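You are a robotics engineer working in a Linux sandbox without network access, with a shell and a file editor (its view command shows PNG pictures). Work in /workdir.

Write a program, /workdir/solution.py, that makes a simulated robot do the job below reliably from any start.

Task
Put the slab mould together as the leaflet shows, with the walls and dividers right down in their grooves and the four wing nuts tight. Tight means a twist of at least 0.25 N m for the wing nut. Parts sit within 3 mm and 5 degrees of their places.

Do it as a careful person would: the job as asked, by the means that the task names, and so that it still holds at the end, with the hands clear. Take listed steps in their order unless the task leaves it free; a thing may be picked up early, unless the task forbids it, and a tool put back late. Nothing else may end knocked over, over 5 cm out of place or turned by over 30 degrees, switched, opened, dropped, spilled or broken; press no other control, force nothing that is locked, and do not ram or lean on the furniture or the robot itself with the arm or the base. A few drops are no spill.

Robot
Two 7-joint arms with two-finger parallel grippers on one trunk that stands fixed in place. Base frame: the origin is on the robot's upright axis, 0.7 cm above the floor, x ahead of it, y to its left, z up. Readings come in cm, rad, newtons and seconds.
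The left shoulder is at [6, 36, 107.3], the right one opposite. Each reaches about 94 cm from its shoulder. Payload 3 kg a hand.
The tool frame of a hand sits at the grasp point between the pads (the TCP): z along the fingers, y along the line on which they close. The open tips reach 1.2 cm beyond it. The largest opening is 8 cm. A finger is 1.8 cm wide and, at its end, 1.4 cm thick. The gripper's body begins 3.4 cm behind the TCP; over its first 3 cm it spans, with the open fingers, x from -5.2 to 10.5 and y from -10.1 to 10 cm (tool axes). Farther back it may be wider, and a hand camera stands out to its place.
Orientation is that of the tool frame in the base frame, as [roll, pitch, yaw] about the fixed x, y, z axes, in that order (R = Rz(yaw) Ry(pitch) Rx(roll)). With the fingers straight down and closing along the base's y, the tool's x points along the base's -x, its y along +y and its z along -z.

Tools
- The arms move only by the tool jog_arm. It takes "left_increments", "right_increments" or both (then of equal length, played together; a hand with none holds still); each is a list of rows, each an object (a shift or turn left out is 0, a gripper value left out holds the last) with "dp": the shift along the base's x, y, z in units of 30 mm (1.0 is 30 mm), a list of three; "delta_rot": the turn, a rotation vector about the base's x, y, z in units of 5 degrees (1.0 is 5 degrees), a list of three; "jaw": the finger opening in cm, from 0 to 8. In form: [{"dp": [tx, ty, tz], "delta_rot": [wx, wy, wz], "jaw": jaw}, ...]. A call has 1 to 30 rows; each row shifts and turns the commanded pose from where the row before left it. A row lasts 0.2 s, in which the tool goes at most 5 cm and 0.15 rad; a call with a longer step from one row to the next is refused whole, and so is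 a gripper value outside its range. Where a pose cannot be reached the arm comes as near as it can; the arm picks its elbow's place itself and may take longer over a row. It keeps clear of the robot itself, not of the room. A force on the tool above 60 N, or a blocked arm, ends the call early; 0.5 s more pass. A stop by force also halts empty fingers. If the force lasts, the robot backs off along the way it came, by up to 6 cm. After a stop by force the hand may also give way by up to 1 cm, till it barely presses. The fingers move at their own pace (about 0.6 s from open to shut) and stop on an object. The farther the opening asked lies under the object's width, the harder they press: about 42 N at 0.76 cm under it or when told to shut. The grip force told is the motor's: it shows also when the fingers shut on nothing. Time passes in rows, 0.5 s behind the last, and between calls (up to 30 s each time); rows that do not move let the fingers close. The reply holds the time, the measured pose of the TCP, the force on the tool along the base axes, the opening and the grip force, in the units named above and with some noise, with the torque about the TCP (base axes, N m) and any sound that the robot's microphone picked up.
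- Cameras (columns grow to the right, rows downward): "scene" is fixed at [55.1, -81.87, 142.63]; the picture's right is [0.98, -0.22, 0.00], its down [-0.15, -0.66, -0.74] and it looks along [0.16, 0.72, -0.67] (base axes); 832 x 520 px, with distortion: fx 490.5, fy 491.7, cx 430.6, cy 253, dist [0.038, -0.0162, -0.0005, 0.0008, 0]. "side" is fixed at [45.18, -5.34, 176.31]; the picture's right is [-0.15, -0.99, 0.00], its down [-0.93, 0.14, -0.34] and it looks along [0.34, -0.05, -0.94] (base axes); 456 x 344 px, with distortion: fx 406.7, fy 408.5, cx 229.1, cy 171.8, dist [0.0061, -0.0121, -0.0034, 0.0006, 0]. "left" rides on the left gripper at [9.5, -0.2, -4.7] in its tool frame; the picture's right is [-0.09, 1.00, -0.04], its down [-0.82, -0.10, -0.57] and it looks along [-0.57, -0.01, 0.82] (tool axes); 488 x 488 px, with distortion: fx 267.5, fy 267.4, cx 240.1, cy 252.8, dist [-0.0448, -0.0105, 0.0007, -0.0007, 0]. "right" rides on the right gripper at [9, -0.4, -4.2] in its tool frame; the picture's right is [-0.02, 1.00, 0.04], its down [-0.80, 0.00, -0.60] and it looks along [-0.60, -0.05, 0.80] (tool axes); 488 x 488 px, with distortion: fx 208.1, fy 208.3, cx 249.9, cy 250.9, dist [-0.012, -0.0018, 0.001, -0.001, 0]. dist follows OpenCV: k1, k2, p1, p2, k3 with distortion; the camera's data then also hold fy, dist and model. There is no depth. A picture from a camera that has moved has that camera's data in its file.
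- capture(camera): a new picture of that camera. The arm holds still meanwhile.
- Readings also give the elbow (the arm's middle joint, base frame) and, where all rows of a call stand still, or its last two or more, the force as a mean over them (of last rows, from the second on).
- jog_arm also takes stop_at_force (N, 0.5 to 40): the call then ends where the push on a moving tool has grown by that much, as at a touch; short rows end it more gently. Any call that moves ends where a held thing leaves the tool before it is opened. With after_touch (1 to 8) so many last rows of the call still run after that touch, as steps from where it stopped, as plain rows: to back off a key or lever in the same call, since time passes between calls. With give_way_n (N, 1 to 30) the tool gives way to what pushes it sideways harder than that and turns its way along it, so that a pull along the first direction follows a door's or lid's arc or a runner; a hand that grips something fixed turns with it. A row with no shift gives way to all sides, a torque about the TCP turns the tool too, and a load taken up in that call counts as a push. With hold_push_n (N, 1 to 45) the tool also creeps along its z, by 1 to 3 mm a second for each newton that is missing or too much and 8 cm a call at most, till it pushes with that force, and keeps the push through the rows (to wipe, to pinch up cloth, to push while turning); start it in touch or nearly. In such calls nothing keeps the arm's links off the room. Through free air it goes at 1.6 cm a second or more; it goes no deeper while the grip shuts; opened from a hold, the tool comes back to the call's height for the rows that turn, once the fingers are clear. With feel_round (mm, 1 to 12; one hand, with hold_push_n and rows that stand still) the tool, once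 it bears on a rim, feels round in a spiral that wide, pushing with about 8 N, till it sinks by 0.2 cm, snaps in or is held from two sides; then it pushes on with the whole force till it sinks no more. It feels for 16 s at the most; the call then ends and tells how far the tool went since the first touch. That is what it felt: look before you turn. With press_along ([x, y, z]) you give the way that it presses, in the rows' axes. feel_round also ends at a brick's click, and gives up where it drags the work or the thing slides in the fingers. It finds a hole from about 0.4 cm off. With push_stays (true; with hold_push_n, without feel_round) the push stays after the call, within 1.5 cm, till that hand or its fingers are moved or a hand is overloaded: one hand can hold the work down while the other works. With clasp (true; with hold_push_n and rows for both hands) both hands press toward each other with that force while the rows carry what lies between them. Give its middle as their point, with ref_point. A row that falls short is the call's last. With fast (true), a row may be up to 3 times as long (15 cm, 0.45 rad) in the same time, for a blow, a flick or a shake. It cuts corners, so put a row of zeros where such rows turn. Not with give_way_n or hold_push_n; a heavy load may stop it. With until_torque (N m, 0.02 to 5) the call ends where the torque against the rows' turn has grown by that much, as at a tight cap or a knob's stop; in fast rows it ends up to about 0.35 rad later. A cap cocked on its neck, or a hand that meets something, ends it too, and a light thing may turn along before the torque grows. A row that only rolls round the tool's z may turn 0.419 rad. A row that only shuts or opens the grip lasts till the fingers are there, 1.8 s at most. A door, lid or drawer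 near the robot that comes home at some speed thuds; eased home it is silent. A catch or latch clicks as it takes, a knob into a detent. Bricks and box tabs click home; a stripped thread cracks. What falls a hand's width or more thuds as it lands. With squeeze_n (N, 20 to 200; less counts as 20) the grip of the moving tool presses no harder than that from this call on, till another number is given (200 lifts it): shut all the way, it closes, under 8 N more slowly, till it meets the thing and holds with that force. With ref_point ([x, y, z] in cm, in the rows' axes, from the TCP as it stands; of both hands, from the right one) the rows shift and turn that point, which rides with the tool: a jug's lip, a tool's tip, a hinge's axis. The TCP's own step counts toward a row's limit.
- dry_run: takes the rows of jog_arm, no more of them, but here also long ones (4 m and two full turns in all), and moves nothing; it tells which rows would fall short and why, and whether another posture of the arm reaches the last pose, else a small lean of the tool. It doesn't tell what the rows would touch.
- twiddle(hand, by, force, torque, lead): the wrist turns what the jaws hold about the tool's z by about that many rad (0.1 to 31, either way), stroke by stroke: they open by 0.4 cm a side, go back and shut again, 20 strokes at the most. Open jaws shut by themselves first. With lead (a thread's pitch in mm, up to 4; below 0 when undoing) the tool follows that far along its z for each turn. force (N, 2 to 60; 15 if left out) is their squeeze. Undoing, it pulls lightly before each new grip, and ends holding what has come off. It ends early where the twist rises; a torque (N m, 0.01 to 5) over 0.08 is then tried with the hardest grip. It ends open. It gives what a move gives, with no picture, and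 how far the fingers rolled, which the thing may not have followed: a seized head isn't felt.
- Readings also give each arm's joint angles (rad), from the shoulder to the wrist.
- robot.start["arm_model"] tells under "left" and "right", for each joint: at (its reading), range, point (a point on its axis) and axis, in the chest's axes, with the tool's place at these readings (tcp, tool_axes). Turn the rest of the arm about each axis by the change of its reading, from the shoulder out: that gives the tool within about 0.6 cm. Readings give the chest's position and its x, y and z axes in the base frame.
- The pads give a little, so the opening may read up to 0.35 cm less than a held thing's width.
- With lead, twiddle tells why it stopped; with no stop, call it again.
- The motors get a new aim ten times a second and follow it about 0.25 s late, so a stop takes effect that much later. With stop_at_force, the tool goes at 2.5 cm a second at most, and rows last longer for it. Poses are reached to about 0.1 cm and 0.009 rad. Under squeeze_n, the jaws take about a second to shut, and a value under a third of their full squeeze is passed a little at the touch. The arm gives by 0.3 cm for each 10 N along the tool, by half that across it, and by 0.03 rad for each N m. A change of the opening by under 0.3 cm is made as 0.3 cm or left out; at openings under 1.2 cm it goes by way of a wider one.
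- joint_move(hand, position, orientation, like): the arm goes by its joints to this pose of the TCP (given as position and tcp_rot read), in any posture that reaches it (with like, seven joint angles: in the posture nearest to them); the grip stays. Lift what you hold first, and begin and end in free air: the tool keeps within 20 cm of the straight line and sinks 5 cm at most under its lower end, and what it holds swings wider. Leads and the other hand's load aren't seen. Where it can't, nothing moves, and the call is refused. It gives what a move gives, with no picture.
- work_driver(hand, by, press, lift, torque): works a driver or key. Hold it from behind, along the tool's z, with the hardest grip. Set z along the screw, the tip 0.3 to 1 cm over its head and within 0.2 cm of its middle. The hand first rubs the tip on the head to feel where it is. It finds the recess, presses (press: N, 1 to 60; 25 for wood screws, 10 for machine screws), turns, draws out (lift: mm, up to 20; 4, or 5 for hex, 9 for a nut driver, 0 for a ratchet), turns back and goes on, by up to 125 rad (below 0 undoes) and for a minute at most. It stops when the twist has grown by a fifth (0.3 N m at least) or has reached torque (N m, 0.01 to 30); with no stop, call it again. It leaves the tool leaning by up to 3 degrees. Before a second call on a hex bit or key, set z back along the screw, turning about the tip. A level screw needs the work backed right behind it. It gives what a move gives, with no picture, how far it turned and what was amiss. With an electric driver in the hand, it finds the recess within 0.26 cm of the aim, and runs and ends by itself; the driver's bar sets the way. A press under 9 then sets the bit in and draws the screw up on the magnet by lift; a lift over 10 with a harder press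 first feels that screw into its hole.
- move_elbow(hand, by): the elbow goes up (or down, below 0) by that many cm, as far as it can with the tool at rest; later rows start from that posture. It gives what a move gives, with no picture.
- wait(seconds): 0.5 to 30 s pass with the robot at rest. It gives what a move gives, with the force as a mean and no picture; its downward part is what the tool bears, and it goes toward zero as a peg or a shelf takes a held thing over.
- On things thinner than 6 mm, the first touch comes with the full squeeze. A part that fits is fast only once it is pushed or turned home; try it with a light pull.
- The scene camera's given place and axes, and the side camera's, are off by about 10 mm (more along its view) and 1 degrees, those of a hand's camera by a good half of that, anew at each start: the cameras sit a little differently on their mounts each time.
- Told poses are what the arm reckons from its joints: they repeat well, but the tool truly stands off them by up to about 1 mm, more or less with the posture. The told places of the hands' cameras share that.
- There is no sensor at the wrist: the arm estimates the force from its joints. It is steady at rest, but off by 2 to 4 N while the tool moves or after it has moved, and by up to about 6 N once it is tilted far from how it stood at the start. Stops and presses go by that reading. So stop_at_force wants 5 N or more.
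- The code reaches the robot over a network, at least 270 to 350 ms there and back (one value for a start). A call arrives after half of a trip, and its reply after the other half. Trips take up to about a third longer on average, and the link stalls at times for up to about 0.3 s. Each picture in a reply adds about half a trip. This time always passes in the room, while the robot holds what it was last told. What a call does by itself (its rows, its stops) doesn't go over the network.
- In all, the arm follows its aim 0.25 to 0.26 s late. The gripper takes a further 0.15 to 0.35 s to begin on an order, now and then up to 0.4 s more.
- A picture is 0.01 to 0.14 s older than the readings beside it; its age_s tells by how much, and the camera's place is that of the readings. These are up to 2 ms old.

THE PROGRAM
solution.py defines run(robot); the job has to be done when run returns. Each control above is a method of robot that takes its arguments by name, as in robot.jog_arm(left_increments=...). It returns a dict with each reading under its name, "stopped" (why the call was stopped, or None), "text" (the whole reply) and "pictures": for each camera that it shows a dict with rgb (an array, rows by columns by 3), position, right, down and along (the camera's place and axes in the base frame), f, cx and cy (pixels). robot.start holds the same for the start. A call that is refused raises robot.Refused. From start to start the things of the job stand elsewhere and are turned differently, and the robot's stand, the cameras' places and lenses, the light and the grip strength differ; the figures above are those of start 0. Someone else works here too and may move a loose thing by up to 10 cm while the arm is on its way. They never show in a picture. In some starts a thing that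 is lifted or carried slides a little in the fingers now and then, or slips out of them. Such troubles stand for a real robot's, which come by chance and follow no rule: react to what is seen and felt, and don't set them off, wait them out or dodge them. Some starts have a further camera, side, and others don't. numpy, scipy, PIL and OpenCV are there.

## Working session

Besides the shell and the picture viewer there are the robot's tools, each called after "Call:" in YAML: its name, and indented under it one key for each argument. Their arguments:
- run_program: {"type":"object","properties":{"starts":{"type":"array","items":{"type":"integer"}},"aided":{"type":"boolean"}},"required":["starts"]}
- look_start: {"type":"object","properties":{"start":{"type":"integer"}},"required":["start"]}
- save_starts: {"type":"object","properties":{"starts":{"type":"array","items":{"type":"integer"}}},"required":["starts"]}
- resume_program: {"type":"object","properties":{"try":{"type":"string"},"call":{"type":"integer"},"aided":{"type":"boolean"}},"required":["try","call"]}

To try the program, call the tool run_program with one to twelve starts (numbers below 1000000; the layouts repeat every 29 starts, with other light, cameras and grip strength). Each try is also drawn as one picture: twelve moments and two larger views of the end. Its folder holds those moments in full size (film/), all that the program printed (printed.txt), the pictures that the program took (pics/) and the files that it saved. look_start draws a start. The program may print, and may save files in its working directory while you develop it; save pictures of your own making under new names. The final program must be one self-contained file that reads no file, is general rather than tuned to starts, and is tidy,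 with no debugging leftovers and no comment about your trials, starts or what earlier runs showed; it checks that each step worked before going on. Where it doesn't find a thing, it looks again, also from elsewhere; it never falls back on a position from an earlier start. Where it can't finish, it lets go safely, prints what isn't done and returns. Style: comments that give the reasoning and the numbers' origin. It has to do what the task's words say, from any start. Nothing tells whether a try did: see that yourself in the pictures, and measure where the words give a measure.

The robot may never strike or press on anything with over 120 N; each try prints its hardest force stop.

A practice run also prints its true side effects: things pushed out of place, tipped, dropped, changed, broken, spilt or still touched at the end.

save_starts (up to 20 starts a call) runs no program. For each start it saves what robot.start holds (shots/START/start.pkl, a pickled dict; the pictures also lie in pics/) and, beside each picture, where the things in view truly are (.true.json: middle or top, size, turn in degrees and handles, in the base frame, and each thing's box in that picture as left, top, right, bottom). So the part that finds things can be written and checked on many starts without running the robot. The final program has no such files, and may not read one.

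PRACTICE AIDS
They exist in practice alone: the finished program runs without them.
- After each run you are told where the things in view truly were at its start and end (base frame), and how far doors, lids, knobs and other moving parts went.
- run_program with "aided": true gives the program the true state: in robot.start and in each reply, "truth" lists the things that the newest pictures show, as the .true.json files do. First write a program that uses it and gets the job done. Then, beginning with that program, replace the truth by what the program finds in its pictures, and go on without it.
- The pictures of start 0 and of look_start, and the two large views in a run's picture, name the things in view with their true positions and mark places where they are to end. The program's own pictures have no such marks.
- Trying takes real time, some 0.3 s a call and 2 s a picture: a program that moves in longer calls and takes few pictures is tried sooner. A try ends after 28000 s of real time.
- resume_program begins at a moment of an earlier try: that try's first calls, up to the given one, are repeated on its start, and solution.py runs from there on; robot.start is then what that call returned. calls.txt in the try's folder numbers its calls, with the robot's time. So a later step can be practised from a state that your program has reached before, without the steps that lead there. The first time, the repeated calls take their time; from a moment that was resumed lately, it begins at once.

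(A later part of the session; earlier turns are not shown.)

```bash
cd /workdir && cat src/a_geom.py src/b1_shapes.py src/b2_view.py
```

```text
"""Assemble the slab mould in the leaflet's order, using the two hand cameras.

Lengths are in cm and angles in degrees unless a name or comment says otherwise.
A pose is a 4 x 4 matrix in the robot's base frame.
"""
import collections
import contextlib
import copy
import functools
import itertools

import cv2
import numpy as np
from scipy import ndimage
from scipy.spatial import ConvexHull
from scipy.spatial.transform import Rotation

X, Y, Z = np.eye(3)


class Trouble(Exception):
    """A step did not go as planned; the caller looks again and retries."""


# --------------------------------------------------------------------------
# Poses
# --------------------------------------------------------------------------

def unit(v):
    v = np.asarray(v, float)
    return v / (np.linalg.norm(v, axis=-1, keepdims=True) + 1e-12)


def turn(rotvec):
    """Rotation matrix of a rotation vector given in degrees."""
    return cv2.Rodrigues(np.radians(np.asarray(rotvec, float)))[0]


def rotvec_of(rotation):
    return np.degrees(Rotation.from_matrix(rotation).as_rotvec())


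def pose(at=(0, 0, 0), rotation=None):
    result = np.eye(4)
    result[:3, 3] = at
    if rotation is not None:
        result[:3, :3] = rotation
    return result


def inverse(p):
    return pose(-p[:3, :3].T @ p[:3, 3], p[:3, :3].T)


def apply(p, points):
    return np.asarray(points, float) @ p[:3, :3].T + p[:3, 3]


def shifted(p, by):
    return pose(p[:3, 3] + by, p[:3, :3])


def nudged(p, step):
    """The pose after a shift step[:3] and a turn step[3:6] in its own axes."""
    return p @ pose(step[:3], turn(step[3:6]))


def heading(v):
    return float(np.degrees(np.arctan2(v[1], v[0])))


def angle_between(a, b):
    return float(np.degrees(np.arccos(np.clip(unit(a) @ unit(b), -1, 1))))


def swing(a, b):
    """Rotation vector of the shortest turn from direction a to direction b."""
    return unit(np.cross(a, b)) * angle_between(a, b)


def wrapped(angle, about=0.0):
    return (angle - about + 180) % 360 - 180 + about


def apart(a, b):
    """Distance and angle between two poses."""
    return (float(np.linalg.norm(a[:3, 3] - b[:3, 3])),
            float(np.linalg.norm(rotvec_of(a[:3, :3] @ b[:3, :3].T))))


def between(a, b, share):
    return pose(a[:3, 3] + share * (b[:3, 3] - a[:3, 3]),
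                turn(share * rotvec_of(b[:3, :3] @ a[:3, :3].T)) @ a[:3, :3])


def hand_pose(at, yaw=0.0, lean=0.0):
    """Fingers down, the camera facing `yaw`; `lean` swings the tips that way."""
    return pose(at, turn(yaw * Z) @ turn(-lean * Y) @ np.diag([-1.0, 1.0, -1.0]))




# --------------------------------------------------------------------------
# Shapes of the kit and of the gripper
# --------------------------------------------------------------------------

class Shape:
    """A union of convex solids, with sample points along its outer edges."""

    def __init__(self, solids, scale=1.0, spacing=0.5, above=-np.inf):
        self.solids = [np.unique(np.array(corners, float), axis=0) for corners in solids]
        hulls = [np.unique(ConvexHull(corners).equations.round(6), axis=0) for corners in self.solids]
        self.planes = np.concatenate(hulls)
        self.firsts = np.cumsum([0] + [len(planes) for planes in hulls[:-1]])
        points, normals = [], []
        for corners, planes in zip(self.solids, hulls):
            touching = abs(corners @ planes[:, :3].T + planes[:, 3]) < 1e-3
            for pair in itertools.combinations(range(len(planes)), 2):
                ends = corners[touching[:, pair].all(1)]
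                if len(ends) == 2:
                    count = int(np.linalg.norm(ends[1] - ends[0]) / spacing) + 1
                    points += list(ends[0] + np.outer((np.arange(count) + 0.5) / count, ends[1] - ends[0]))
                    normals += [planes[pair, :3]] * count
        points, normals = np.array(points), np.array(normals)
        # Where another solid continues one of the two faces there is no edge.
        free = np.all([self.outside(points + np.array(mix) @ normals) > 0
                       for mix in ((0.02, 0.02), (0.02, -0.01), (-0.01, 0.02))], axis=0)
        free &= points[:, 2] > above
        self.points, self.normals = points[free], normals[free]
        self.tangents = unit(np.cross(self.normals[:, 0], self.normals[:, 1]))
        # A blunt edge shows only where it is part of the outline.
        self.sharp = (self.normals[:, 0] * self.normals[:, 1]).sum(1) < 0.3
        self.scale = 1.0
        self.resize(scale)

    def resize(self, factor):
        self.scale *= factor
        self.points = self.points * factor
        self.planes[:, 3] *= factor
        self.solids = [corners * factor for corners in self.solids]
        self.corners = np.concatenate(self.solids)
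        self.low, self.high = self.corners.min(0), self.corners.max(0)
        self.size = self.high - self.low

    def outside(self, points):
        """How far points lie outside (a lower bound; below 0 inside)."""
        heights = points @ self.planes[:, :3].T + self.planes[:, 3]
        return np.maximum.reduceat(heights, self.firsts, axis=1).min(1)

    def hides(self, eye, points, margin):
        """Which lines of sight from the eye to the points pass through the shape."""
        rays = (points - eye).T + 1e-9
        a, b = (self.low - margin - eye)[:, None] / rays, (self.high + margin - eye)[:, None] / rays
        hidden = np.minimum(a, b).max(0, initial=0) < np.maximum(a, b).min(0, initial=1)
        if hidden.any():   # only lines through the bounding box need the full test
            rate = rays.T[hidden] @ self.planes[:, :3].T + 1e-12
            crossing = (margin - self.planes[:, :3] @ eye - self.planes[:, 3]) / rate
            enters = np.maximum.reduceat(np.where(rate < 0, crossing, 0), self.firsts, axis=1).clip(0, None)
            leaves = np.minimum.reduceat(np.where(rate > 0, crossing, 1), self.firsts, axis=1).clip(None, 1)
            hidden[hidden] = (enters < leaves).any(1)
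        return hidden


class Body:
    """A shape of some kind at a pose."""

    def __init__(self, kind, shape, at):
        self.kind, self.shape, self.pose = kind, shape, at

    def at(self, other_pose):
        return Body(self.kind, self.shape, other_pose)

    @property
    def centre(self):
        return self.pose[:3, 3]

    @property
    def points(self):
        return apply(self.pose, self.shape.points)

    @property
    def corners(self):
        return apply(self.pose, self.shape.corners)

    def outside(self, points):
        return self.shape.outside(apply(inverse(self.pose), points))

    def hides(self, eye, points, margin):
        back = inverse(self.pose)
        return self.shape.hides(apply(back, eye), apply(back, points), margin)

    def gap(self, others, enough=1.0):
        """The smallest distance to other bodies, counted up to `enough`."""
        least = enough
        for other in others:
            for a, b in ((self, other), (other, self)):
                points = apply(inverse(a.pose) @ b.pose, b.shape.points)
                near = ((points > a.shape.low - enough) & (points < a.shape.high + enough)).all(1)
                if near.any():
                    least = min(least, a.shape.outside(points[near]).min())
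        return least


def box(*spans):
    """Corners of a box; each span is (low, high), or a length about zero."""
    return list(itertools.product(*[s if np.ndim(s) else (-s / 2, s / 2) for s in spans]))


def rod(x, y, diameter, heights, sides=12):
    return [(x + diameter / 2 * np.cos(a), y + diameter / 2 * np.sin(a), z)
            for a in np.arange(sides) * 2 * np.pi / sides for z in heights]


def combed(size, at, width, y=None, z=None):
    """The three blocks that two cuts of this width at x = -at and +at leave."""
    spans = ((-size[0] / 2, -at - width / 2), 2 * at - width, (at + width / 2, size[0] / 2))
    return [box(span, y or size[1], z or size[2]) for span in spans]


# The kit's proportions, for a base 29.6 long. Kits differ in size by some
# percent, all parts alike, so the scale is measured on the base. The base's
# origin is the middle of its white floor, a part's origin is its own middle.
SIZES = {"base": (29.6, 23.2, 2.25), "long wall": (26.9, 1.2, 5.6), "short wall": (16.2, 1.2, 5.6),
         "white divider": (22.2, 0.4, 4.9), "blue divider": (15.16, 0.4, 4.9),
         "clamp bar": (23.4, 2.2, 1.3), "wing nut": (3.6, 1.5, 2.1)}
FLOOR = box(21.04, 15.06, (0, 0)) + box(21.1, 15.12, (-0.6, -0.03))
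GROOVE_DEPTH = 0.6
STUDS = [(x, y) for x in (-11.25, 11.25) for y in (-10.25, 10.25)]
STUD_TOP = 7.25
WING = ((0.55, -0.85), (1.8, -0.15), (1.8, 0.65), (1.45, 1.05), (1.0, 1.05), (0.55, -0.15))
SOLIDS = {
    "floor": [FLOOR],
    "base": [box(29.5, 23.1, (-2.25, -GROOVE_DEPTH)), FLOOR]
    + [box(29.5, (8.92 * s, 11.55 * s), (-GROOVE_DEPTH, -0.04)) for s in (-1, 1)]
    + [box((13.54 * s, 14.75 * s), 17.84, (-GROOVE_DEPTH, -0.04)) for s in (-1, 1)]
    + [rod(x, y, 0.6, (0, STUD_TOP), 8) for x, y in STUDS],
    # A wall's grooves are on its +y face.
    "long wall": [box(26.9, (-0.6, 0.1), 5.6)] + combed(SIZES["long wall"], 11.25, 1.35, y=(0.1, 0.6)),
    "short wall": [box(16.2, (-0.6, 0.1), 5.6)] + combed(SIZES["short wall"], 2.617, 0.52, y=(0.1, 0.6)),
    # White dividers are slotted from above, blue ones from below.
    "white divider": [box(22.2, 0.4, (-2.45, 0))] + combed(SIZES["white divider"], 3.617, 0.5, z=(0, 2.45)),
    "blue divider": [box(15.16, 0.4, (0, 2.45))] + combed(SIZES["blue divider"], 2.617, 0.5, z=(-2.45, 0)),
    "clamp bar": [box(*SIZES["clamp bar"])],
    "wing nut": [rod(0, 0, 1.5, (-1.05, -0.15))]
    + [[(s * x, y, z) for x, z in WING for y in (-0.2, 0.2)] for s in (-1, 1)],
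}
STUD_TIP = Shape([rod(0, 0, 0.6, (-0.9, -0.15), 16) + rod(0, 0, 0.42, (0,), 16)], spacing=0.06)

# The boards on which the parts are laid out, both 32 long: the width, the thickness of
# what stands in the rack, and the places of the rack's pairs of blocks.
BOARDS = ((21, 1.2, [*itertools.product((-8, -3), (-8.5, 8.5)), *itertools.product((2.5, 7.5), (0.5, 11.5))]),
          (26, 0.4, [*itertools.product((-10, -5.8), (-8, 8)), *itertools.product((-1.6, 2.6), (-5.5, 5.5))]))
BOARD, RACK = 0.78, 2.2   # their heights


def board_solids(width, thickness, places, slack=0.0):
    """A board with its rack; with slack, what rests on it or in the rack is clear of it."""
    spans = [(s * (thickness / 2 + 0.1 + slack / 2), s * (thickness / 2 + 0.7)) for s in (-1, 1)]
    return [box(width, 32, (-slack, BOARD - slack))] + [
        box(np.add(x, span), (y - 0.8, y + 0.8), (BOARD - slack, RACK - slack / 2)) for x, y in places for span in spans]


@functools.lru_cache(maxsize=None)
def finger_shape(opening):
    """Both fingers in the tool frame: pads 1.8 x 1.4, thickening toward the body."""
    inner = opening / 2
    return Shape([[(x, s * (inner + y), z) for x in (-wide, wide) for y, z in outline] for s in (-1, 1)
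                  for wide, outline in ((0.9, ((0, 1.2), (1.4, 1.2), (1.45, -0.6), (0, -0.6))),
                                        (1.05, ((0, -0.6), (1.5, -0.6), (2.6, -2.3), (2.6, -3.4), (0, -3.4))))],
                 spacing=0.3)


PALM = Shape([box(4.2, 20.4, (-10, -3.4)), box((-5.2, -2), 3.2, (-8.4, -4.4))])
WRIST = Shape([box((2, 11), 3.2, (-9, -4.6)), rod(0, 0, 11, (-28, -10), 8)], spacing=1.0)


def gripper(tool, opening):
    """Fingers, palm, and the wrist with its camera, as bodies."""
    return [Body("hand", shape, tool) for shape in (finger_shape(round(opening, 1)), PALM, WRIST)]


# --------------------------------------------------------------------------
# Pictures, and fitting shapes to their edges
# --------------------------------------------------------------------------

class View:
    """One picture of a hand camera, with the camera's pose and the hands in it."""

    def __init__(self, picture, arm, hands):
        self.arm, self.hands = arm, hands
        # Blur mixes light linearly, so edges are only unbiased with the gamma undone.
        self.light = (picture["rgb"].astype(np.float32) / 255) ** 2.2
        u, _, vt = np.linalg.svd(np.column_stack([picture["right"], picture["down"], picture["along"]]))
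        self.told = pose(picture["position"], u @ vt)
        self.trim = np.zeros(6)   # the arm's own error in this posture
        self.focal = np.array([picture["f"], picture.get("fy", picture["f"])])
        self.middle = np.array([picture["cx"], picture["cy"]])
        self.distortion = picture.get("dist", np.zeros(5))
        self.materials = {}

    @property
    def pose(self):
        return nudged(self.told, self.arm.mount + self.trim)

    def project(self, points):
        local = apply(inverse(self.pose), points)
        x, y = (np.clip(local[..., k] / np.maximum(local[..., 2], 1e-3), -1.5, 1.5) for k in (0, 1))
        k1, k2, p1, p2, k3 = self.distortion
        r = np.minimum(x * x + y * y, 2.5)
        radial = 1 + r * (k1 + r * (k2 + r * k3))
        pixels = np.stack([x * radial + 2 * p1 * x * y + p2 * (r + 2 * x * x),
                           y * radial + 2 * p2 * x * y + p1 * (r + 2 * y * y)], -1) * self.focal + self.middle
        return np.where((r < 2.2)[..., None], pixels, -1000.0)

    def framed(self, pixels):
        return ((pixels > 3) & (pixels < np.array(self.light.shape[1::-1]) - 4)).all(-1)

    def sees(self, points, bodies=(), margin=0.1):
        """Which points are in the picture, and behind neither a hand nor a body."""
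        eye = self.pose[:3, 3]
        seen = self.framed(self.project(points))
        for body in self.hands + list(bodies):
            if seen.any():
                seen[seen] = ~body.hides(eye, points[seen], 0.25 if body.kind == "hand" else margin)
        return seen

    def likeness(self, material):
        """A picture of how much each pixel looks like the material, from 0 to 1.

        Colours are log ratios against the base's white floor. Wood and brass have
        red over blue by 0.3 or more; the table has green over red by 0.2. Blue plastic
        has blue over the mean of the others by 0.2 or more, even in a sheen, the grey
        boards by up to 0.14. Light comes from above, so weighing by brightness sets top
        faces off from side faces.
        """
        if material not in self.materials:
            red, green, blue = np.moveaxis(np.log(self.light / self.arm.white + 0.01) / 2.2, 2, 0)
            bright = np.exp(np.maximum(red, blue)).clip(0, 1.2)
            warm, cold = ramp(red - blue, 0.05, 0.3), ramp(blue - (red + green) / 2, 0.14, 0.28)
            tint = np.maximum(abs(red - green), abs(red - blue))
            slope = ndimage.gaussian_gradient_magnitude(green, 1.5) + ndimage.gaussian_gradient_magnitude(tint, 1.5)
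            self.materials[material] = np.float32({
                "plain": ramp(slope, 0.05, 0.03) * (1 - warm) * (1 - cold),
                "pale wood": warm * bright, "dark wood": warm, "blue": cold * bright,
                "white": ramp(tint, 0.2, 0.1) * ramp(bright, 0.45, 1.1),
                "brass": warm * ramp(2 * green - red - blue, -0.02, 0.12),
                "table": ramp(green - red, 0.07, 0.13) * ramp(green - blue, -0.09, -0.04),
                "floor": ramp(np.exp(blue), 0.3, 0.75) - ramp(red - green, 0.1, 0.25)}[material])
        return self.materials[material]

    def edges(self, body, others):
        """The body's visible edge points: their pixels, the edge's normal in the
        picture, and the pixels along that normal per cm that the point moves."""
        shape, eye = body.shape, self.pose[:3, 3]
        facing = np.einsum("nkc,nc->nk", shape.normals, apply(inverse(body.pose), eye) - shape.points) > 0
        shown = np.flatnonzero(facing.any(1) & (shape.sharp | ~facing.all(1)))
        lifted = apply(body.pose, shape.points[shown] + 0.02 * shape.normals[shown].sum(1))
        shown = shown[self.sees(lifted, [b for b in others if b is not body]) & ~body.hides(eye, lifted, 0)]
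        points = apply(body.pose, shape.points[shown])
        pixels = self.project(points)
        slopes = (self.project(points[:, None] + 0.01 * np.eye(3)) - pixels[:, None]) / 0.01
        along = np.einsum("nc,ncp->np", shape.tangents[shown] @ body.pose[:3, :3].T, slopes)
        across = unit(along[:, ::-1] * (1, -1))
        # An edge that points at the camera has no length in the picture.
        keep = np.linalg.norm(along, axis=1) > 0.25 * np.linalg.norm(slopes, axis=(1, 2))
        return points[keep], pixels[keep], across[keep], np.einsum("ncp,np->nc", slopes, across)[keep]

    def contrast(self, pixels, across, reach, dark=0.02):
        """Relative change of colour per pixel, in half-pixel steps across each edge.
        Edges between colours dimmer than `dark` count for little."""
        steps = np.arange(-2 * reach - 2, 2 * reach + 3) / 2
        line = pixels[:, None] + steps[:, None] * across[:, None]
        colours = sum(sample(self.light, line + k * across[:, None, ::-1] * (1, -1)) for k in (-1, 0, 1)) / 3
        level = ndimage.uniform_filter1d(colours.mean(2), 25, axis=1, mode="reflect") + dark
        change = ndimage.gaussian_filter1d(colours, 1.2, axis=1, order=1, mode="nearest")
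        # Wood grain and shadows change brightness only, so a change of hue counts double.
        brightening = unit(colours) * (change * unit(colours)).sum(2, keepdims=True)
        return (np.linalg.norm(2 * change - brightening, axis=2) / level)[:, 2:-2]

    def offsets(self, pixels, across, reach, dark=0.02):
        """Pixels from each predicted edge to the likeliest real one, and a weight."""
        contrast = self.contrast(pixels, across, reach, dark)
        before, here, after = contrast[:, :-2], contrast[:, 1:-1], contrast[:, 2:]
        steps = np.arange(1 - 2 * reach, 2 * reach) / 2
        merit = np.where((here >= before) & (here > after), here * np.exp(-(steps / reach) ** 2), 0)
        best = (np.arange(len(pixels)), merit.argmax(1))
        peak = (before - after)[best] / np.minimum((before - 2 * here + after)[best], -1e-6) / 4
        return steps[best[1]] + peak.clip(-0.25, 0.25), edginess(merit[best])


def sample(image, pixels):
    pixels = pixels.astype(np.float32)
    return cv2.remap(image, pixels[..., 0], pixels[..., 1], cv2.INTER_LINEAR, borderMode=cv2.BORDER_REPLICATE)


def ramp(values, zero, one):
    return np.clip((values - zero) / (one - zero), 0, 1)


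def edginess(contrast):
    """0 for grain and noise (under about 0.1 a pixel), toward 1 for a clear edge."""
    return contrast ** 2 / (contrast ** 2 + 0.2 ** 2)


def leverage(frame, points, gradients):
    """Pixels that edge points move per cm and per degree of a frame's own motion."""
    pulls = gradients @ frame[:3, :3]
    return np.hstack([pulls, np.radians(np.cross(apply(inverse(frame), points), pulls))])


def hunt(body, views, others, spread):
    """Coarse search: try random steps of the given spread, keep what lies best on edges."""
    spread, random = np.array(spread, float), np.random.default_rng(0)
    for share in (1.0, 0.3):
        levers, profiles, reach = [], [], 40
        for view in views:
            points, pixels, across, gradients = view.edges(body, others)
            if len(points):
                levers.append(leverage(body.pose, points, gradients))
                profiles.append(edginess(view.contrast(pixels, across, reach)))
        if not levers:
            return
        levers, profiles = np.concatenate(levers), np.concatenate(profiles)
        steps = np.zeros((1, 6))
        for width, blur in ((1.0, 3.0), (0.4, 2.0), (0.15, 1.0), (0.06, 0.5)):
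            smooth = ndimage.gaussian_filter1d(profiles, blur, axis=1)
            smooth[:, [0, -1]] = 0
            # Changing only some axes at a time keeps what is already right.
            jumps = random.normal(size=(1200, 6)) * spread * share * width * (random.random((1200, 6)) < 0.6)
            steps = np.vstack([steps, steps[random.integers(len(steps), size=1200)] + jumps])
            columns = np.rint(2 * (steps @ levers.T + reach)).astype(int).clip(0, 4 * reach)
            merit = smooth[np.arange(len(levers)), columns].mean(1)
            steps = steps[np.argsort(-merit)[:20]]
        body.pose = nudged(body.pose, steps[0])


def refine(spreads, views, others, mount=None, trim=None, reaches=(4, 3, 2, 2), dark=0.02):
    """Least-squares fit of edges. `spreads` gives each free body the doubt about its
    pose (6 numbers, a 7th for its scale); `mount` and `trim` free the cameras too."""
    spreads = dict(spreads)
    bodies = list(spreads)
    if mount is not None:
        spreads.update({view.arm: mount for view in views})
    if trim is not None:
        spreads.update({view: trim for view in views})
    ends = np.cumsum([len(spread) for spread in spreads.values()])
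    columns = {key: slice(end - len(spreads[key]), end) for key, end in zip(spreads, ends)}
    doubt = np.concatenate(list(spreads.values()))
    moved = np.zeros(len(doubt))
    for reach in reaches:
        blocks = []
        for view, body in itertools.product(views, bodies):
            points, pixels, across, gradients = view.edges(body, list(others) + bodies)
            if len(points):
                rows = np.zeros((len(points), len(doubt)))
                growth = ((points - body.centre) * gradients).sum(1)
                rows[:, columns[body]] = np.c_[leverage(body.pose, points, gradients), growth][:, :len(spreads[body])]
                for key in (view, view.arm):
                    if key in columns:
                        rows[:, columns[key]] = -leverage(view.pose, points, gradients)
                blocks.append((rows * doubt, *view.offsets(pixels, across, reach, dark)))
        if not blocks:
            return
        rows, offsets, strength = map(np.concatenate, zip(*blocks))
        step = np.zeros(len(doubt))
        for _ in range(6):
            # Neighbouring points share their errors, so each counts as good to 1 px only.
            weight = strength / (1 + ((offsets - rows @ step) / (reach / 5)) ** 2)
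            step = np.linalg.solve((rows.T * weight) @ rows + np.eye(len(doubt)), (rows.T * weight) @ offsets - moved)
        moved += step
        for key, span in columns.items():
            change = (step * doubt)[span]
            if isinstance(key, Body):
                key.pose = nudged(key.pose, change)
                if len(change) > 6:
                    key.shape.resize(1 + change[6])
            elif isinstance(key, View):
                key.trim += change
            else:
                key.mount += change


def edge_share(body, views, others):
    """The share of the body's visible edges that the pictures confirm."""
    found = []
    for view in views:
        _, pixels, across, _ = view.edges(body, others)
        if len(pixels):
            offsets, strength = view.offsets(pixels, across, 3)
            found += list((abs(offsets) < 1.0) & (strength > 0.2))
    return sum(found) / (len(found) + 5)
```

```bash
cd /workdir && cat src/b3_search.py
```

```text
# --------------------------------------------------------------------------
# Finding things
# --------------------------------------------------------------------------

TOPPLED = 115   # on its side a nut barely balances on its hub; a touch tips it this far, onto its wings
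ARM_ERROR = (0.02, 0.02, 0.02, 0.05, 0.05, 0.05)   # of a told pose, between nearby postures
CAMERA_ERROR = (0.05, 0.05, 0.05, 0.12, 0.12, 0.12)   # with what calibration leaves of the mount's
MATERIALS = {"long wall": "pale wood", "short wall": "pale wood", "white divider": "white",
             "blue divider": "blue", "clamp bar": "dark wood", "wing nut": "brass"}


class Grid:
    """A level raster onto which pictures are laid. Only what lies at the raster's
    height falls on the same cells in every picture."""

    def __init__(self, middle, half, cell):
        self.cell = cell
        self.axes = [np.arange(m - h, m + h, cell) for m, h in zip(middle, np.broadcast_to(half, 2))]

    def points(self, height):
        return np.stack(np.broadcast_arrays(self.axes[0][:, None], self.axes[1], height), -1)

    def layers(self, views, material, height, bodies=(), steep=0.5):
        """Each view's likeness on the raster; NaN where it is hidden or seen too flat."""
        points = self.points(height)
        skip = max(1, round(0.75 / self.cell))
        sparse = points[skip // 2::skip, skip // 2::skip]
        layers = [np.full(points.shape[:2], np.nan, np.float32)]
        for view in views:
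            seen = unit(view.pose[:3, 3] - sparse)[..., 2] > steep
            seen[seen] = view.sees(sparse[seen], bodies, 0.3)
            seen = np.pad(seen, (0, 1)).repeat(skip, 0).repeat(skip, 1)[:len(points), :points.shape[1]]
            if seen.any():
                window = ndimage.find_objects(seen.astype(int))[0]
                layer = layers[0].copy()
                layer[window] = sample(view.likeness(material), view.project(points[window]))
                layers.append(np.where(seen, layer, np.nan))
        return np.array(layers)

    def agreed(self, layers, share, least=2):
        """The value that all but this share of the views reach; 0 where too few look."""
        count = np.isfinite(layers).sum(0)
        rank = np.rint(share * (count - 1)).astype(int).clip(0)
        return np.where(count >= least, np.take_along_axis(np.sort(layers, axis=0), rank[None], 0)[0], 0)

    def rectangles(self, image, length, width, flank, step=2):
        """Places where a rectangle stands out from all four flanks, best first,
        as (merit, x, y, yaw)."""
        rows, columns = np.nonzero(image > 0.2)
        if len(rows) * self.cell ** 2 < 0.3 * length * width:
            return []
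        middle = np.array([rows.min() + rows.max(), columns.min() + columns.max()]) / 2
        half = int(np.hypot(np.ptp(rows), np.ptp(columns)) / 2 + 4 / self.cell)
        long, wide, band = (2 * int(size / self.cell / 2) + 1 for size in (length, 0.9 * width, flank))
        found = []
        for yaw in range(0, 180, step):
            spin = turn(yaw * Z)[:2, :2]
            to_image = np.c_[spin, middle - spin @ (half, half)]
            turned = cv2.warpAffine(np.float32(image), to_image[::-1], (2 * half, 2 * half),
                                    flags=cv2.WARP_INVERSE_MAP | cv2.INTER_LINEAR)
            merit = cv2.blur(turned, (long, wide))
            for axis, size, kernel, weight in ((0, width, (long, band), 0.6), (1, length, (band, wide), 0.4)):
                outer, away = cv2.blur(turned, kernel), round((size + flank) / 2 / self.cell) + 1
                merit -= weight * np.maximum(np.roll(outer, away, axis), np.roll(outer, -away, axis))
            for row, column in np.argwhere((merit > 0.12) & (merit == cv2.dilate(merit, np.ones((wide + 4, long))))):
                at = to_image @ (column, row, 1) * self.cell + (self.axes[0][0], self.axes[1][0])
                found.append((float(merit[row, column]), *at, yaw))
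        best = []
        for place in sorted(found, reverse=True):
            if len(best) < 5 and all(np.hypot(place[1] - b[1], place[2] - b[2]) > 1.2 for b in best):
                best.append(place)
        return best

    def lookup(self, image, points):
        index = [np.rint((points[..., k] - axis[0]) / self.cell).astype(int).clip(0, len(axis) - 1)
                 for k, axis in enumerate(self.axes)]
        return image[tuple(index)]


def colour_share(body, views, others, unseen=0.0):
    """How well the body's upper faces show its material, in the worst stretch of its length."""
    upward = (body.shape.normals @ body.pose[2, :3]).max(1) > 0.6
    inset = (body.shape.points - 0.15 * body.shape.normals.sum(1))[upward]
    points = apply(body.pose, inset) + 0.1 * Z
    beside = np.outer((-0.2, 0, 0.2), unit(np.cross(Z, body.pose[:3, 0])))   # the doubt about its place
    stretches = int(body.shape.size[0] / 4) + 1
    stretch = ((inset[:, 0] / body.shape.size[0] + 0.5) * stretches).astype(int)
    hits, counts = np.zeros((2, stretches))
    for view in views:
        seen = view.sees(points, [b for b in others if b is not body], 0) & (unit(view.pose[:3, 3] - points)[:, 2] > 0.4)
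        if seen.any():
            likeness = sample(view.likeness(MATERIALS[body.kind]), view.project(points[seen] + beside[:, None])).max(0)
            hits += np.bincount(stretch[seen], likeness > 0.25, stretches)
            counts += np.bincount(stretch[seen], minlength=stretches)
    return (hits / counts.clip(1))[counts > 6].min() if (counts > 6).mean() > 0.4 else unseen


def find_floor(views, heights):
    """The base's white floor, roughly: a bright rectangle in a frame of red wood."""
    grid, found = Grid((75, 0), (35, 55), 0.75), []
    for height in heights:
        image = grid.agreed(grid.layers(views, "floor", height, steep=0.35), 0.5, least=1)
        found += [(*place, height) for place in grid.rectangles(image, 20.7, 14.8, 2.5, step=5)[:1]]
    merit, x, y, yaw, height = max(found, default=(0,) * 5)
    return pose((x, y, height), turn(yaw * Z)) if merit > 0.7 else None


def find_mould(mould, views, others):
    """The mould's rough pose after it was moved: where its rim and walls fall on wood
    and a band around it does not."""
    grid = Grid(mould.centre[:2], 35, 0.5)
    wood = grid.agreed(grid.layers(views, "dark wood", mould.centre[2], others, steep=0.25) - 0.5, 0.3, least=1)
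    spots = Grid((0, 0), (17, 14), 0.7).points(0).reshape(-1, 3)
    beyond = (abs(spots[:, :2]) - mould.shape.high[:2]).max(1)
    spots, weights = spots[abs(beyond) < 2], -np.sign(beyond[abs(beyond) < 2])
    shifts = Grid((0, 0), 13, 0.5).points(0).reshape(-1, 3)
    found = []
    for spin in range(-30, 31, 3):
        turned = nudged(mould.pose, (0, 0, 0, 0, 0, spin))
        merits = grid.lookup(wood, apply(turned, spots) + shifts[:, None]) @ weights
        found.append((merits.max(), shifted(turned, shifts[merits.argmax()])))
    return max(found, key=lambda f: f[0])[1]


def calibrate(views, rough):
    """Fit one camera's mount, and the floor's place and size, to the floor's outline.

    The mounts sit up to 1.5 cm and 1 degree off their told places, far more than
    the grooves forgive. The base lies flat, so its tilt is not left free.
    """
    floor = Body("floor", Shape(SOLIDS["floor"], 0.98, above=-0.05), rough)
    free, mount = {floor: (2, 2, 2, 0, 0, 5, 0.04)}, (0.5, 0.5, 0.8, 0.5, 0.5, 0.5)
    refine(free, views, [], mount, reaches=(40, 25, 15, 8, 5), dark=1.0)
    refine(free, views, [], mount, ARM_ERROR, reaches=(3, 2, 2))
    if edge_share(floor, views, []) < 0.85:
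        raise Trouble("the pictures of the base do not agree")
    patch = apply(floor.pose, Grid((0, 0), (8, 5), 1.0).points(0).reshape(-1, 3))
    views[0].arm.white = np.median(np.concatenate(
        [sample(view.light, view.project(patch)[None])[0][view.sees(patch)] for view in views]), axis=0)
    for view in views:
        view.materials.clear()
    return floor


def cut_darkness(body, views, others):
    """How much darker the pictures are in the body's grooves or slots than beside them."""
    at, beside = {"long wall": (11.25, 1.3), "short wall": (2.617, 0.9),
                  "white divider": (3.617, 0.9), "blue divider": (2.617, 0.9)}[body.kind]
    if "wall" in body.kind:
        spots = [(0.62, z) for z in (-1, 0.5, 2)] + [(0.36, z) for z in (-2.82, 2.82)] * 3
    else:
        way = 1 if body.kind == "white divider" else -1
        spots = [(y, way * z) for y in (-0.22, 0.22) for z in (0.5, 1.2, 1.9)] + [(0, way * 2.47)] * 3
    spots = np.array([(x, y, z) for x in (-at, at) for y, z in spots])
    points = apply(body.pose, (spots[:, None] + np.outer((0, -beside, beside), X)) * body.shape.scale)
    ratios = []
    for view in views:
        seen = view.sees(points.reshape(-1, 3), [body, *others], 0).reshape(-1, 3).all(1)
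        if seen.any():
            colours = np.log(sample(view.light, view.project(points[seen])) + 0.01)
            # A slot goes right through and may show something brighter behind it.
            steps = colours[:, 1:] - colours[:, :1]
            ratios += list((steps.mean(2) if "wall" in body.kind else abs(steps).max(2)).min(1))
    return sum(ratios) / (len(ratios) + 3)


def right_way_round(body, views, others):
    """Choose among the poses with the same outline: a wall's grooves may be on the other
    face, a divider's slots in the other edge. Walls and bars are the same either way up."""
    def flipped(axis):
        return body.at(body.pose @ pose(rotation=turn(180 * axis)))

    if "divider" not in body.kind and body.pose[2, 2] < 0:
        body = flipped(Y)
    if body.kind == "clamp bar":
        return body
    return max(body, flipped(Z if "wall" in body.kind else X), key=lambda b: cut_darkness(b, views, others))


def prism(kind, outline, low, high, spacing=2.0):
    """An upright body over the convex hull of an outline."""
    outline = np.asarray(outline, float)
    corners = [(*corner, z) for corner in outline[ConvexHull(outline).vertices] for z in (low, high)]
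    return Body(kind, Shape([corners], spacing=spacing), pose())


class Bench:
    """The table: its height and outline, the room's wall, the leaflet and the boards."""

    def __init__(self, views, base):
        self.height, self.scale = base.corners[:, 2].min(), base.shape.scale
        self.middle = np.array([*base.centre[:2], self.height])
        self.grid = Grid((80, 0), (40, 85), 0.5)
        cells, bare = self.grid.points(self.height), self.shows("table", views, 0.8) > 0.5
        labels, _ = ndimage.label(ndimage.binary_opening(bare, iterations=3))
        top = cells[(labels > 0) & (np.bincount(labels.ravel())[labels] > 400)][:, :2]
        if not len(top):
            raise Trouble("the table is not in view")
        self.outline = ConvexHull(top).equations
        # Its axes are those along which most of the top lies right at the front and left edges.
        def along_edges(axes):
            reach = top @ axes[:2, :2] * (-1, 1)
            return (reach > reach.max(0) - 1.5).sum()

        self.axes = max((turn(yaw * Z) for yaw in np.arange(-15, 15.1, 0.5)), key=along_edges)
        # The table stands in a corner: a wall of the room rises at its left end.
        left = (top @ self.axes[:2, 1]).max()
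        self.room = Body("room", Shape([box(400, (left - 1, left + 50), 400)], spacing=500), pose(rotation=self.axes))
        # Supports are modelled a little low, so that what rests on them is clear of them.
        corners = cv2.boxPoints(cv2.minAreaRect(np.float32(top)))
        self.fixtures = [self.room, prism("table", corners, self.height - 3, self.height - 0.4, 500)]
        # The leaflet is the one broad white thing behind the base; it stands about 30 high.
        depth, aside, _ = np.moveaxis((cells - base.centre) @ self.axes, 2, 0)
        behind = (depth > ((base.corners - base.centre) @ self.axes[:, 0]).max()) & (abs(aside) < 30)
        behind &= ~bare & (self.inside(cells) > 0)
        paper = ndimage.binary_dilation(behind & (self.shows("white", views, 0.5) > 0.3), iterations=10, mask=behind)
        labels, count = ndimage.label(ndimage.binary_opening(paper, iterations=3))
        if count:
            foot = cells[labels == np.bincount(labels[labels > 0]).argmax()][:, :2]
            self.fixtures.append(prism("leaflet", foot, self.height, self.height + 30))

    def shows(self, material, views, share):
        return self.grid.agreed(self.grid.layers(views, material, self.height, steep=0.3), share, least=1)

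    def inside(self, points):
        """How far points lie within the table's outline."""
        return -(points[..., :2] @ self.outline[:, :2].T + self.outline[:, 2]).max(-1)

    def boards(self, views, mould):
        """The boards: the broad things besides mould and leaflet that cover the table."""
        cells = self.grid.points(self.height + 0.5)
        covered = self.grid.agreed(1 - self.grid.layers(views, "table", self.height + BOARD), 0.2) > 0.5
        covered &= self.inside(cells) > 0
        for body in self.fixtures + [mould]:
            covered[covered] = body.outside(cells[covered]) > 0.7
        labels, count = ndimage.label(ndimage.binary_opening(covered, np.ones((9, 9))))
        outlines = [np.float32(cells[labels == k + 1][:, :2]) for k in range(count)]
        return [self.fit_board(outline, views, mould) for outline in outlines if len(outline) > 800]

    def fit_board(self, outline, views, mould):
        """The board that best suits a covered patch, or else a plain block over the patch."""
        middle, size, yaw = cv2.minAreaRect(outline)
        fits = []
        for sizes, half in itertools.product(BOARDS, (0, 180)):
            place = pose((*middle, self.height), turn((yaw + 90 * (size[0] > size[1]) + half) * Z))
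            board = Body("board", Shape(board_solids(*sizes), self.scale), place)
            hunt(board, views, [mould], (1, 1, 0, 0, 0, 3))
            refine({board: (0.3, 0.3, 0.05, 0, 0, 1)}, views, [mould])
            fits.append((edge_share(board, views, [mould]), sizes, board.pose))
        share, sizes, place = max(fits, key=lambda f: f[0])
        log('board',np.round(size,1),[round(float(f[0]),2) for f in fits],place[:3,3],heading(place[:3,0])) #D
        if share < 0.3:
            return prism("board", outline, self.height - 1, self.height + BOARD - 0.4, 0.5)
        return Body("board", Shape(board_solids(*sizes, slack=0.4), self.scale), place)


def unexplained(grid, views, material, support, height, others, bench):
    """Where nearly all views show the material at this height over a support,
    within the table and where no known thing stands."""
    layers = grid.layers(views, material, support + height - 0.1, others, steep=0.6)
    if material in ("white", "blue"):   # a divider's top is under two cells wide: allow a cell's error
        layers = layers * 0 + ndimage.maximum_filter(np.nan_to_num(layers), (1, 3, 3))
    image = grid.agreed(layers, 0.15)
    feet = grid.points(support + 0.2)[image > 0.05]
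    image[image > 0.05] *= np.all([bench.inside(feet) > 0] + [b.outside(feet) > 0.1 for b in others], axis=0)
    return image


def fit_slab(body, views, others, askew=False):
    """The wall, divider or bar moved onto its edges, and how well it then fits."""
    body = body.at(body.pose)
    hunt(body, views, others, (1, 0.5, 0.5, 8, 2, 2) if askew else (1, 0.25, 0.25, 0, 0, 1))
    refine({body: (0.3, 0.3, 0.3, 3 * askew, askew, 2)}, views, others, reaches=(3, 2, 2))
    colour = colour_share(body, views, others)
    # What has fallen may have nudged the thing that it leans on.
    clear = all(body.gap([b]) > (-0.4 if askew else -0.15) and b.outside([body.centre])[0] > 0.05
                for b in others if b.kind != "board")
    return body, edge_share(body, views, others) * colour * (colour > 0.5 and clear)


def find_slab(thing, views, others, bench, grid, supports):
    """The best place for a standing wall, divider or bar that is not among `others`, or None.

    Its upper face is searched at the height it would have on each support; the edges
    then confirm and refine what was found.
    """
    places, (length, width, height) = [], thing.shape.size
    for support in supports:
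        image = unexplained(grid, views, MATERIALS[thing.kind], support, height, others, bench)
        places += [(merit, pose((x, y, support + height / 2), turn(yaw * Z)))
                   for merit, x, y, yaw in grid.rectangles(image, length, width, 0.7)]
    best, best_merit = None, 0.0
    for merit, place in sorted(places, key=lambda p: -p[0]):
        if merit * 0.9 > best_merit:
            body, fit = fit_slab(thing.at(place), views, others)
            if fit > 0.35 and merit * fit > best_merit:
                best, best_merit = body, merit * fit
    return best and right_way_round(best, views, others)


def find_fallen(thing, views, others, bench, grid):
    """Like find_slab, for one that lies or leans anyhow, up to the height of the mould."""
    places, (length, thickness, height) = [], thing.shape.size
    for level in bench.height + np.arange(0.4, 9, 0.8):
        image = unexplained(grid, views, MATERIALS[thing.kind], level, 0.1, others, bench)
        # What shows at a level is its whole face, a band of its face, or its upper edge.
        for width, above, rolls in ((0.9 * height, 0, range(50, 131, 20)), (0.4 * height, height / 4, (-40, -20, 20, 40)),
                                    (thickness, height / 2, range(-24, 25, 12))):
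            places += [(merit, pose((x, y, level - 0.3), turn(yaw * Z)), above, rolls)
                       for merit, x, y, yaw in grid.rectangles(image, length, width, 0.7, step=3)]
    tried, best = [], (None, 0.5)
    for _, place, above, rolls in sorted(places, key=lambda p: -p[0]):
        alike = [apart(place, other)[0] for other, other_rolls in tried if other_rolls == rolls]
        if len(alike) < 5 and min(alike, default=9) > 1.0 and best[1] < 0.75:
            tried.append((place, rolls))
            guesses = [place @ pose(rotation=turn(roll * X)) @ pose(-above * Z) for roll in rolls]
            best = max(best, *(fit_slab(thing.at(guess), views, others, True) for guess in guesses), key=lambda f: f[1])
    log('  fallen',thing.kind,len(tried),best[1]) #D
    return best[0] and right_way_round(best[0], views, others)


def find_nut(thing, views, others, bench, grid, supports):
    """The most distinct nut that is not among `others`, or None."""
    spots = []
    for support in supports:
        image = ndimage.gaussian_filter(unexplained(grid, views, "brass", support, 0.9, others, bench), 0.6 / grid.cell)
        peaks = (image > 0.15) & (image == ndimage.maximum_filter(image, round(3 / grid.cell)))
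        spots += zip(image[peaks], grid.points(support + 0.8)[peaks])
    for _, spot in sorted(spots, key=lambda s: -s[0])[:6]:
        nut, merit = fit_nut(thing, spot, views, others)
        if merit > 0.5 and all(b.outside(apply(nut.pose, [-0.6 * Z])) > 0.3 for b in others):
            return nut
    return None


def fit_nut(thing, spot, views, others):
    """The nut near a spot, and how well it fits. Glints make edges on brass unreliable, so
    the pose is the one that stays within the brass of all views and fills it all round."""
    around = spot + np.array(box(2.0, 2.0, (0, 0.8)))
    compass = np.array(rod(0, 0, 2, (0,)))[:, :2]
    outlines = []
    for view in views:
        if unit(view.pose[:3, 3] - spot)[2] > 0.4 and view.sees(around, others).all():
            brass, middle = view.likeness("brass") > 0.5, view.project(spot)
            per_cm = np.linalg.norm(view.project(spot + view.pose[:3, 0]) - middle)
            depth = ndimage.distance_transform_edt(brass) - ndimage.distance_transform_edt(~brass) + 0.5 - brass
            labels, pixels = ndimage.label(brass)[0][brass], np.argwhere(brass)[:, ::-1]
            distances = np.linalg.norm(pixels - middle, axis=1) / per_cm
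            blob = np.isin(labels, labels[distances < 1.2])
            # A patch that runs into other brass or wood tells nothing of the nut's extent.
            extent = (pixels[blob] @ compass.T).max(0) if blob.any() and distances[blob].max() < 3 else -np.inf
            outlines.append((per_cm, view, np.float32(ndimage.gaussian_filter(depth, 0.7) / per_cm), extent))
    if len(outlines) < 2:
        return thing, -1.0
    outlines = sorted(outlines, key=lambda o: -o[0])[:6]

    def rotations(states):
        """A state is x, y, z, yaw, the tip about the wings' line and the roll about the bore."""
        return Rotation.from_euler("ZXZ", states[:, 3:], degrees=True).as_matrix()

    def merits(states):
        points = np.einsum("sij,pj->spi", rotations(states), thing.shape.corners) + states[:, None, :3]
        misfit = 0
        for per_cm, view, depth, extent in outlines:
            pixels = view.project(points)
            for weight, lack in ((1, 0.15 - sample(depth, pixels)), (0.5, (extent - (pixels @ compass.T).max(1)) / per_cm)):
                misfit += weight * np.log1p((lack.clip(0) / 0.2) ** 2).mean(1)
        return 1 - misfit / len(outlines)

    random, results = np.random.default_rng(0), []
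    for tip, roll in ((0, 0), (90, 12), (TOPPLED, 4)):
        states = np.array([(*spot, yaw, tip, 0) for yaw in range(0, 360, 10)])
        for width in (1, 0.6, 0.4, 0.25, 0.15, 0.1, 0.05):
            jumps = random.normal(size=(600, 6)) * (0.3, 0.3, 0.4, 15, 0, roll) * width
            states = np.vstack([states, states[random.integers(len(states), size=600)] + jumps])
            states = states[np.argsort(-merits(states))[:15]]
        results.append((merits(states[:1])[0], pose(states[0, :3], rotations(states[:1])[0])))
    merit, place = max(results, key=lambda r: r[0])
    return thing.at(place), merit
```

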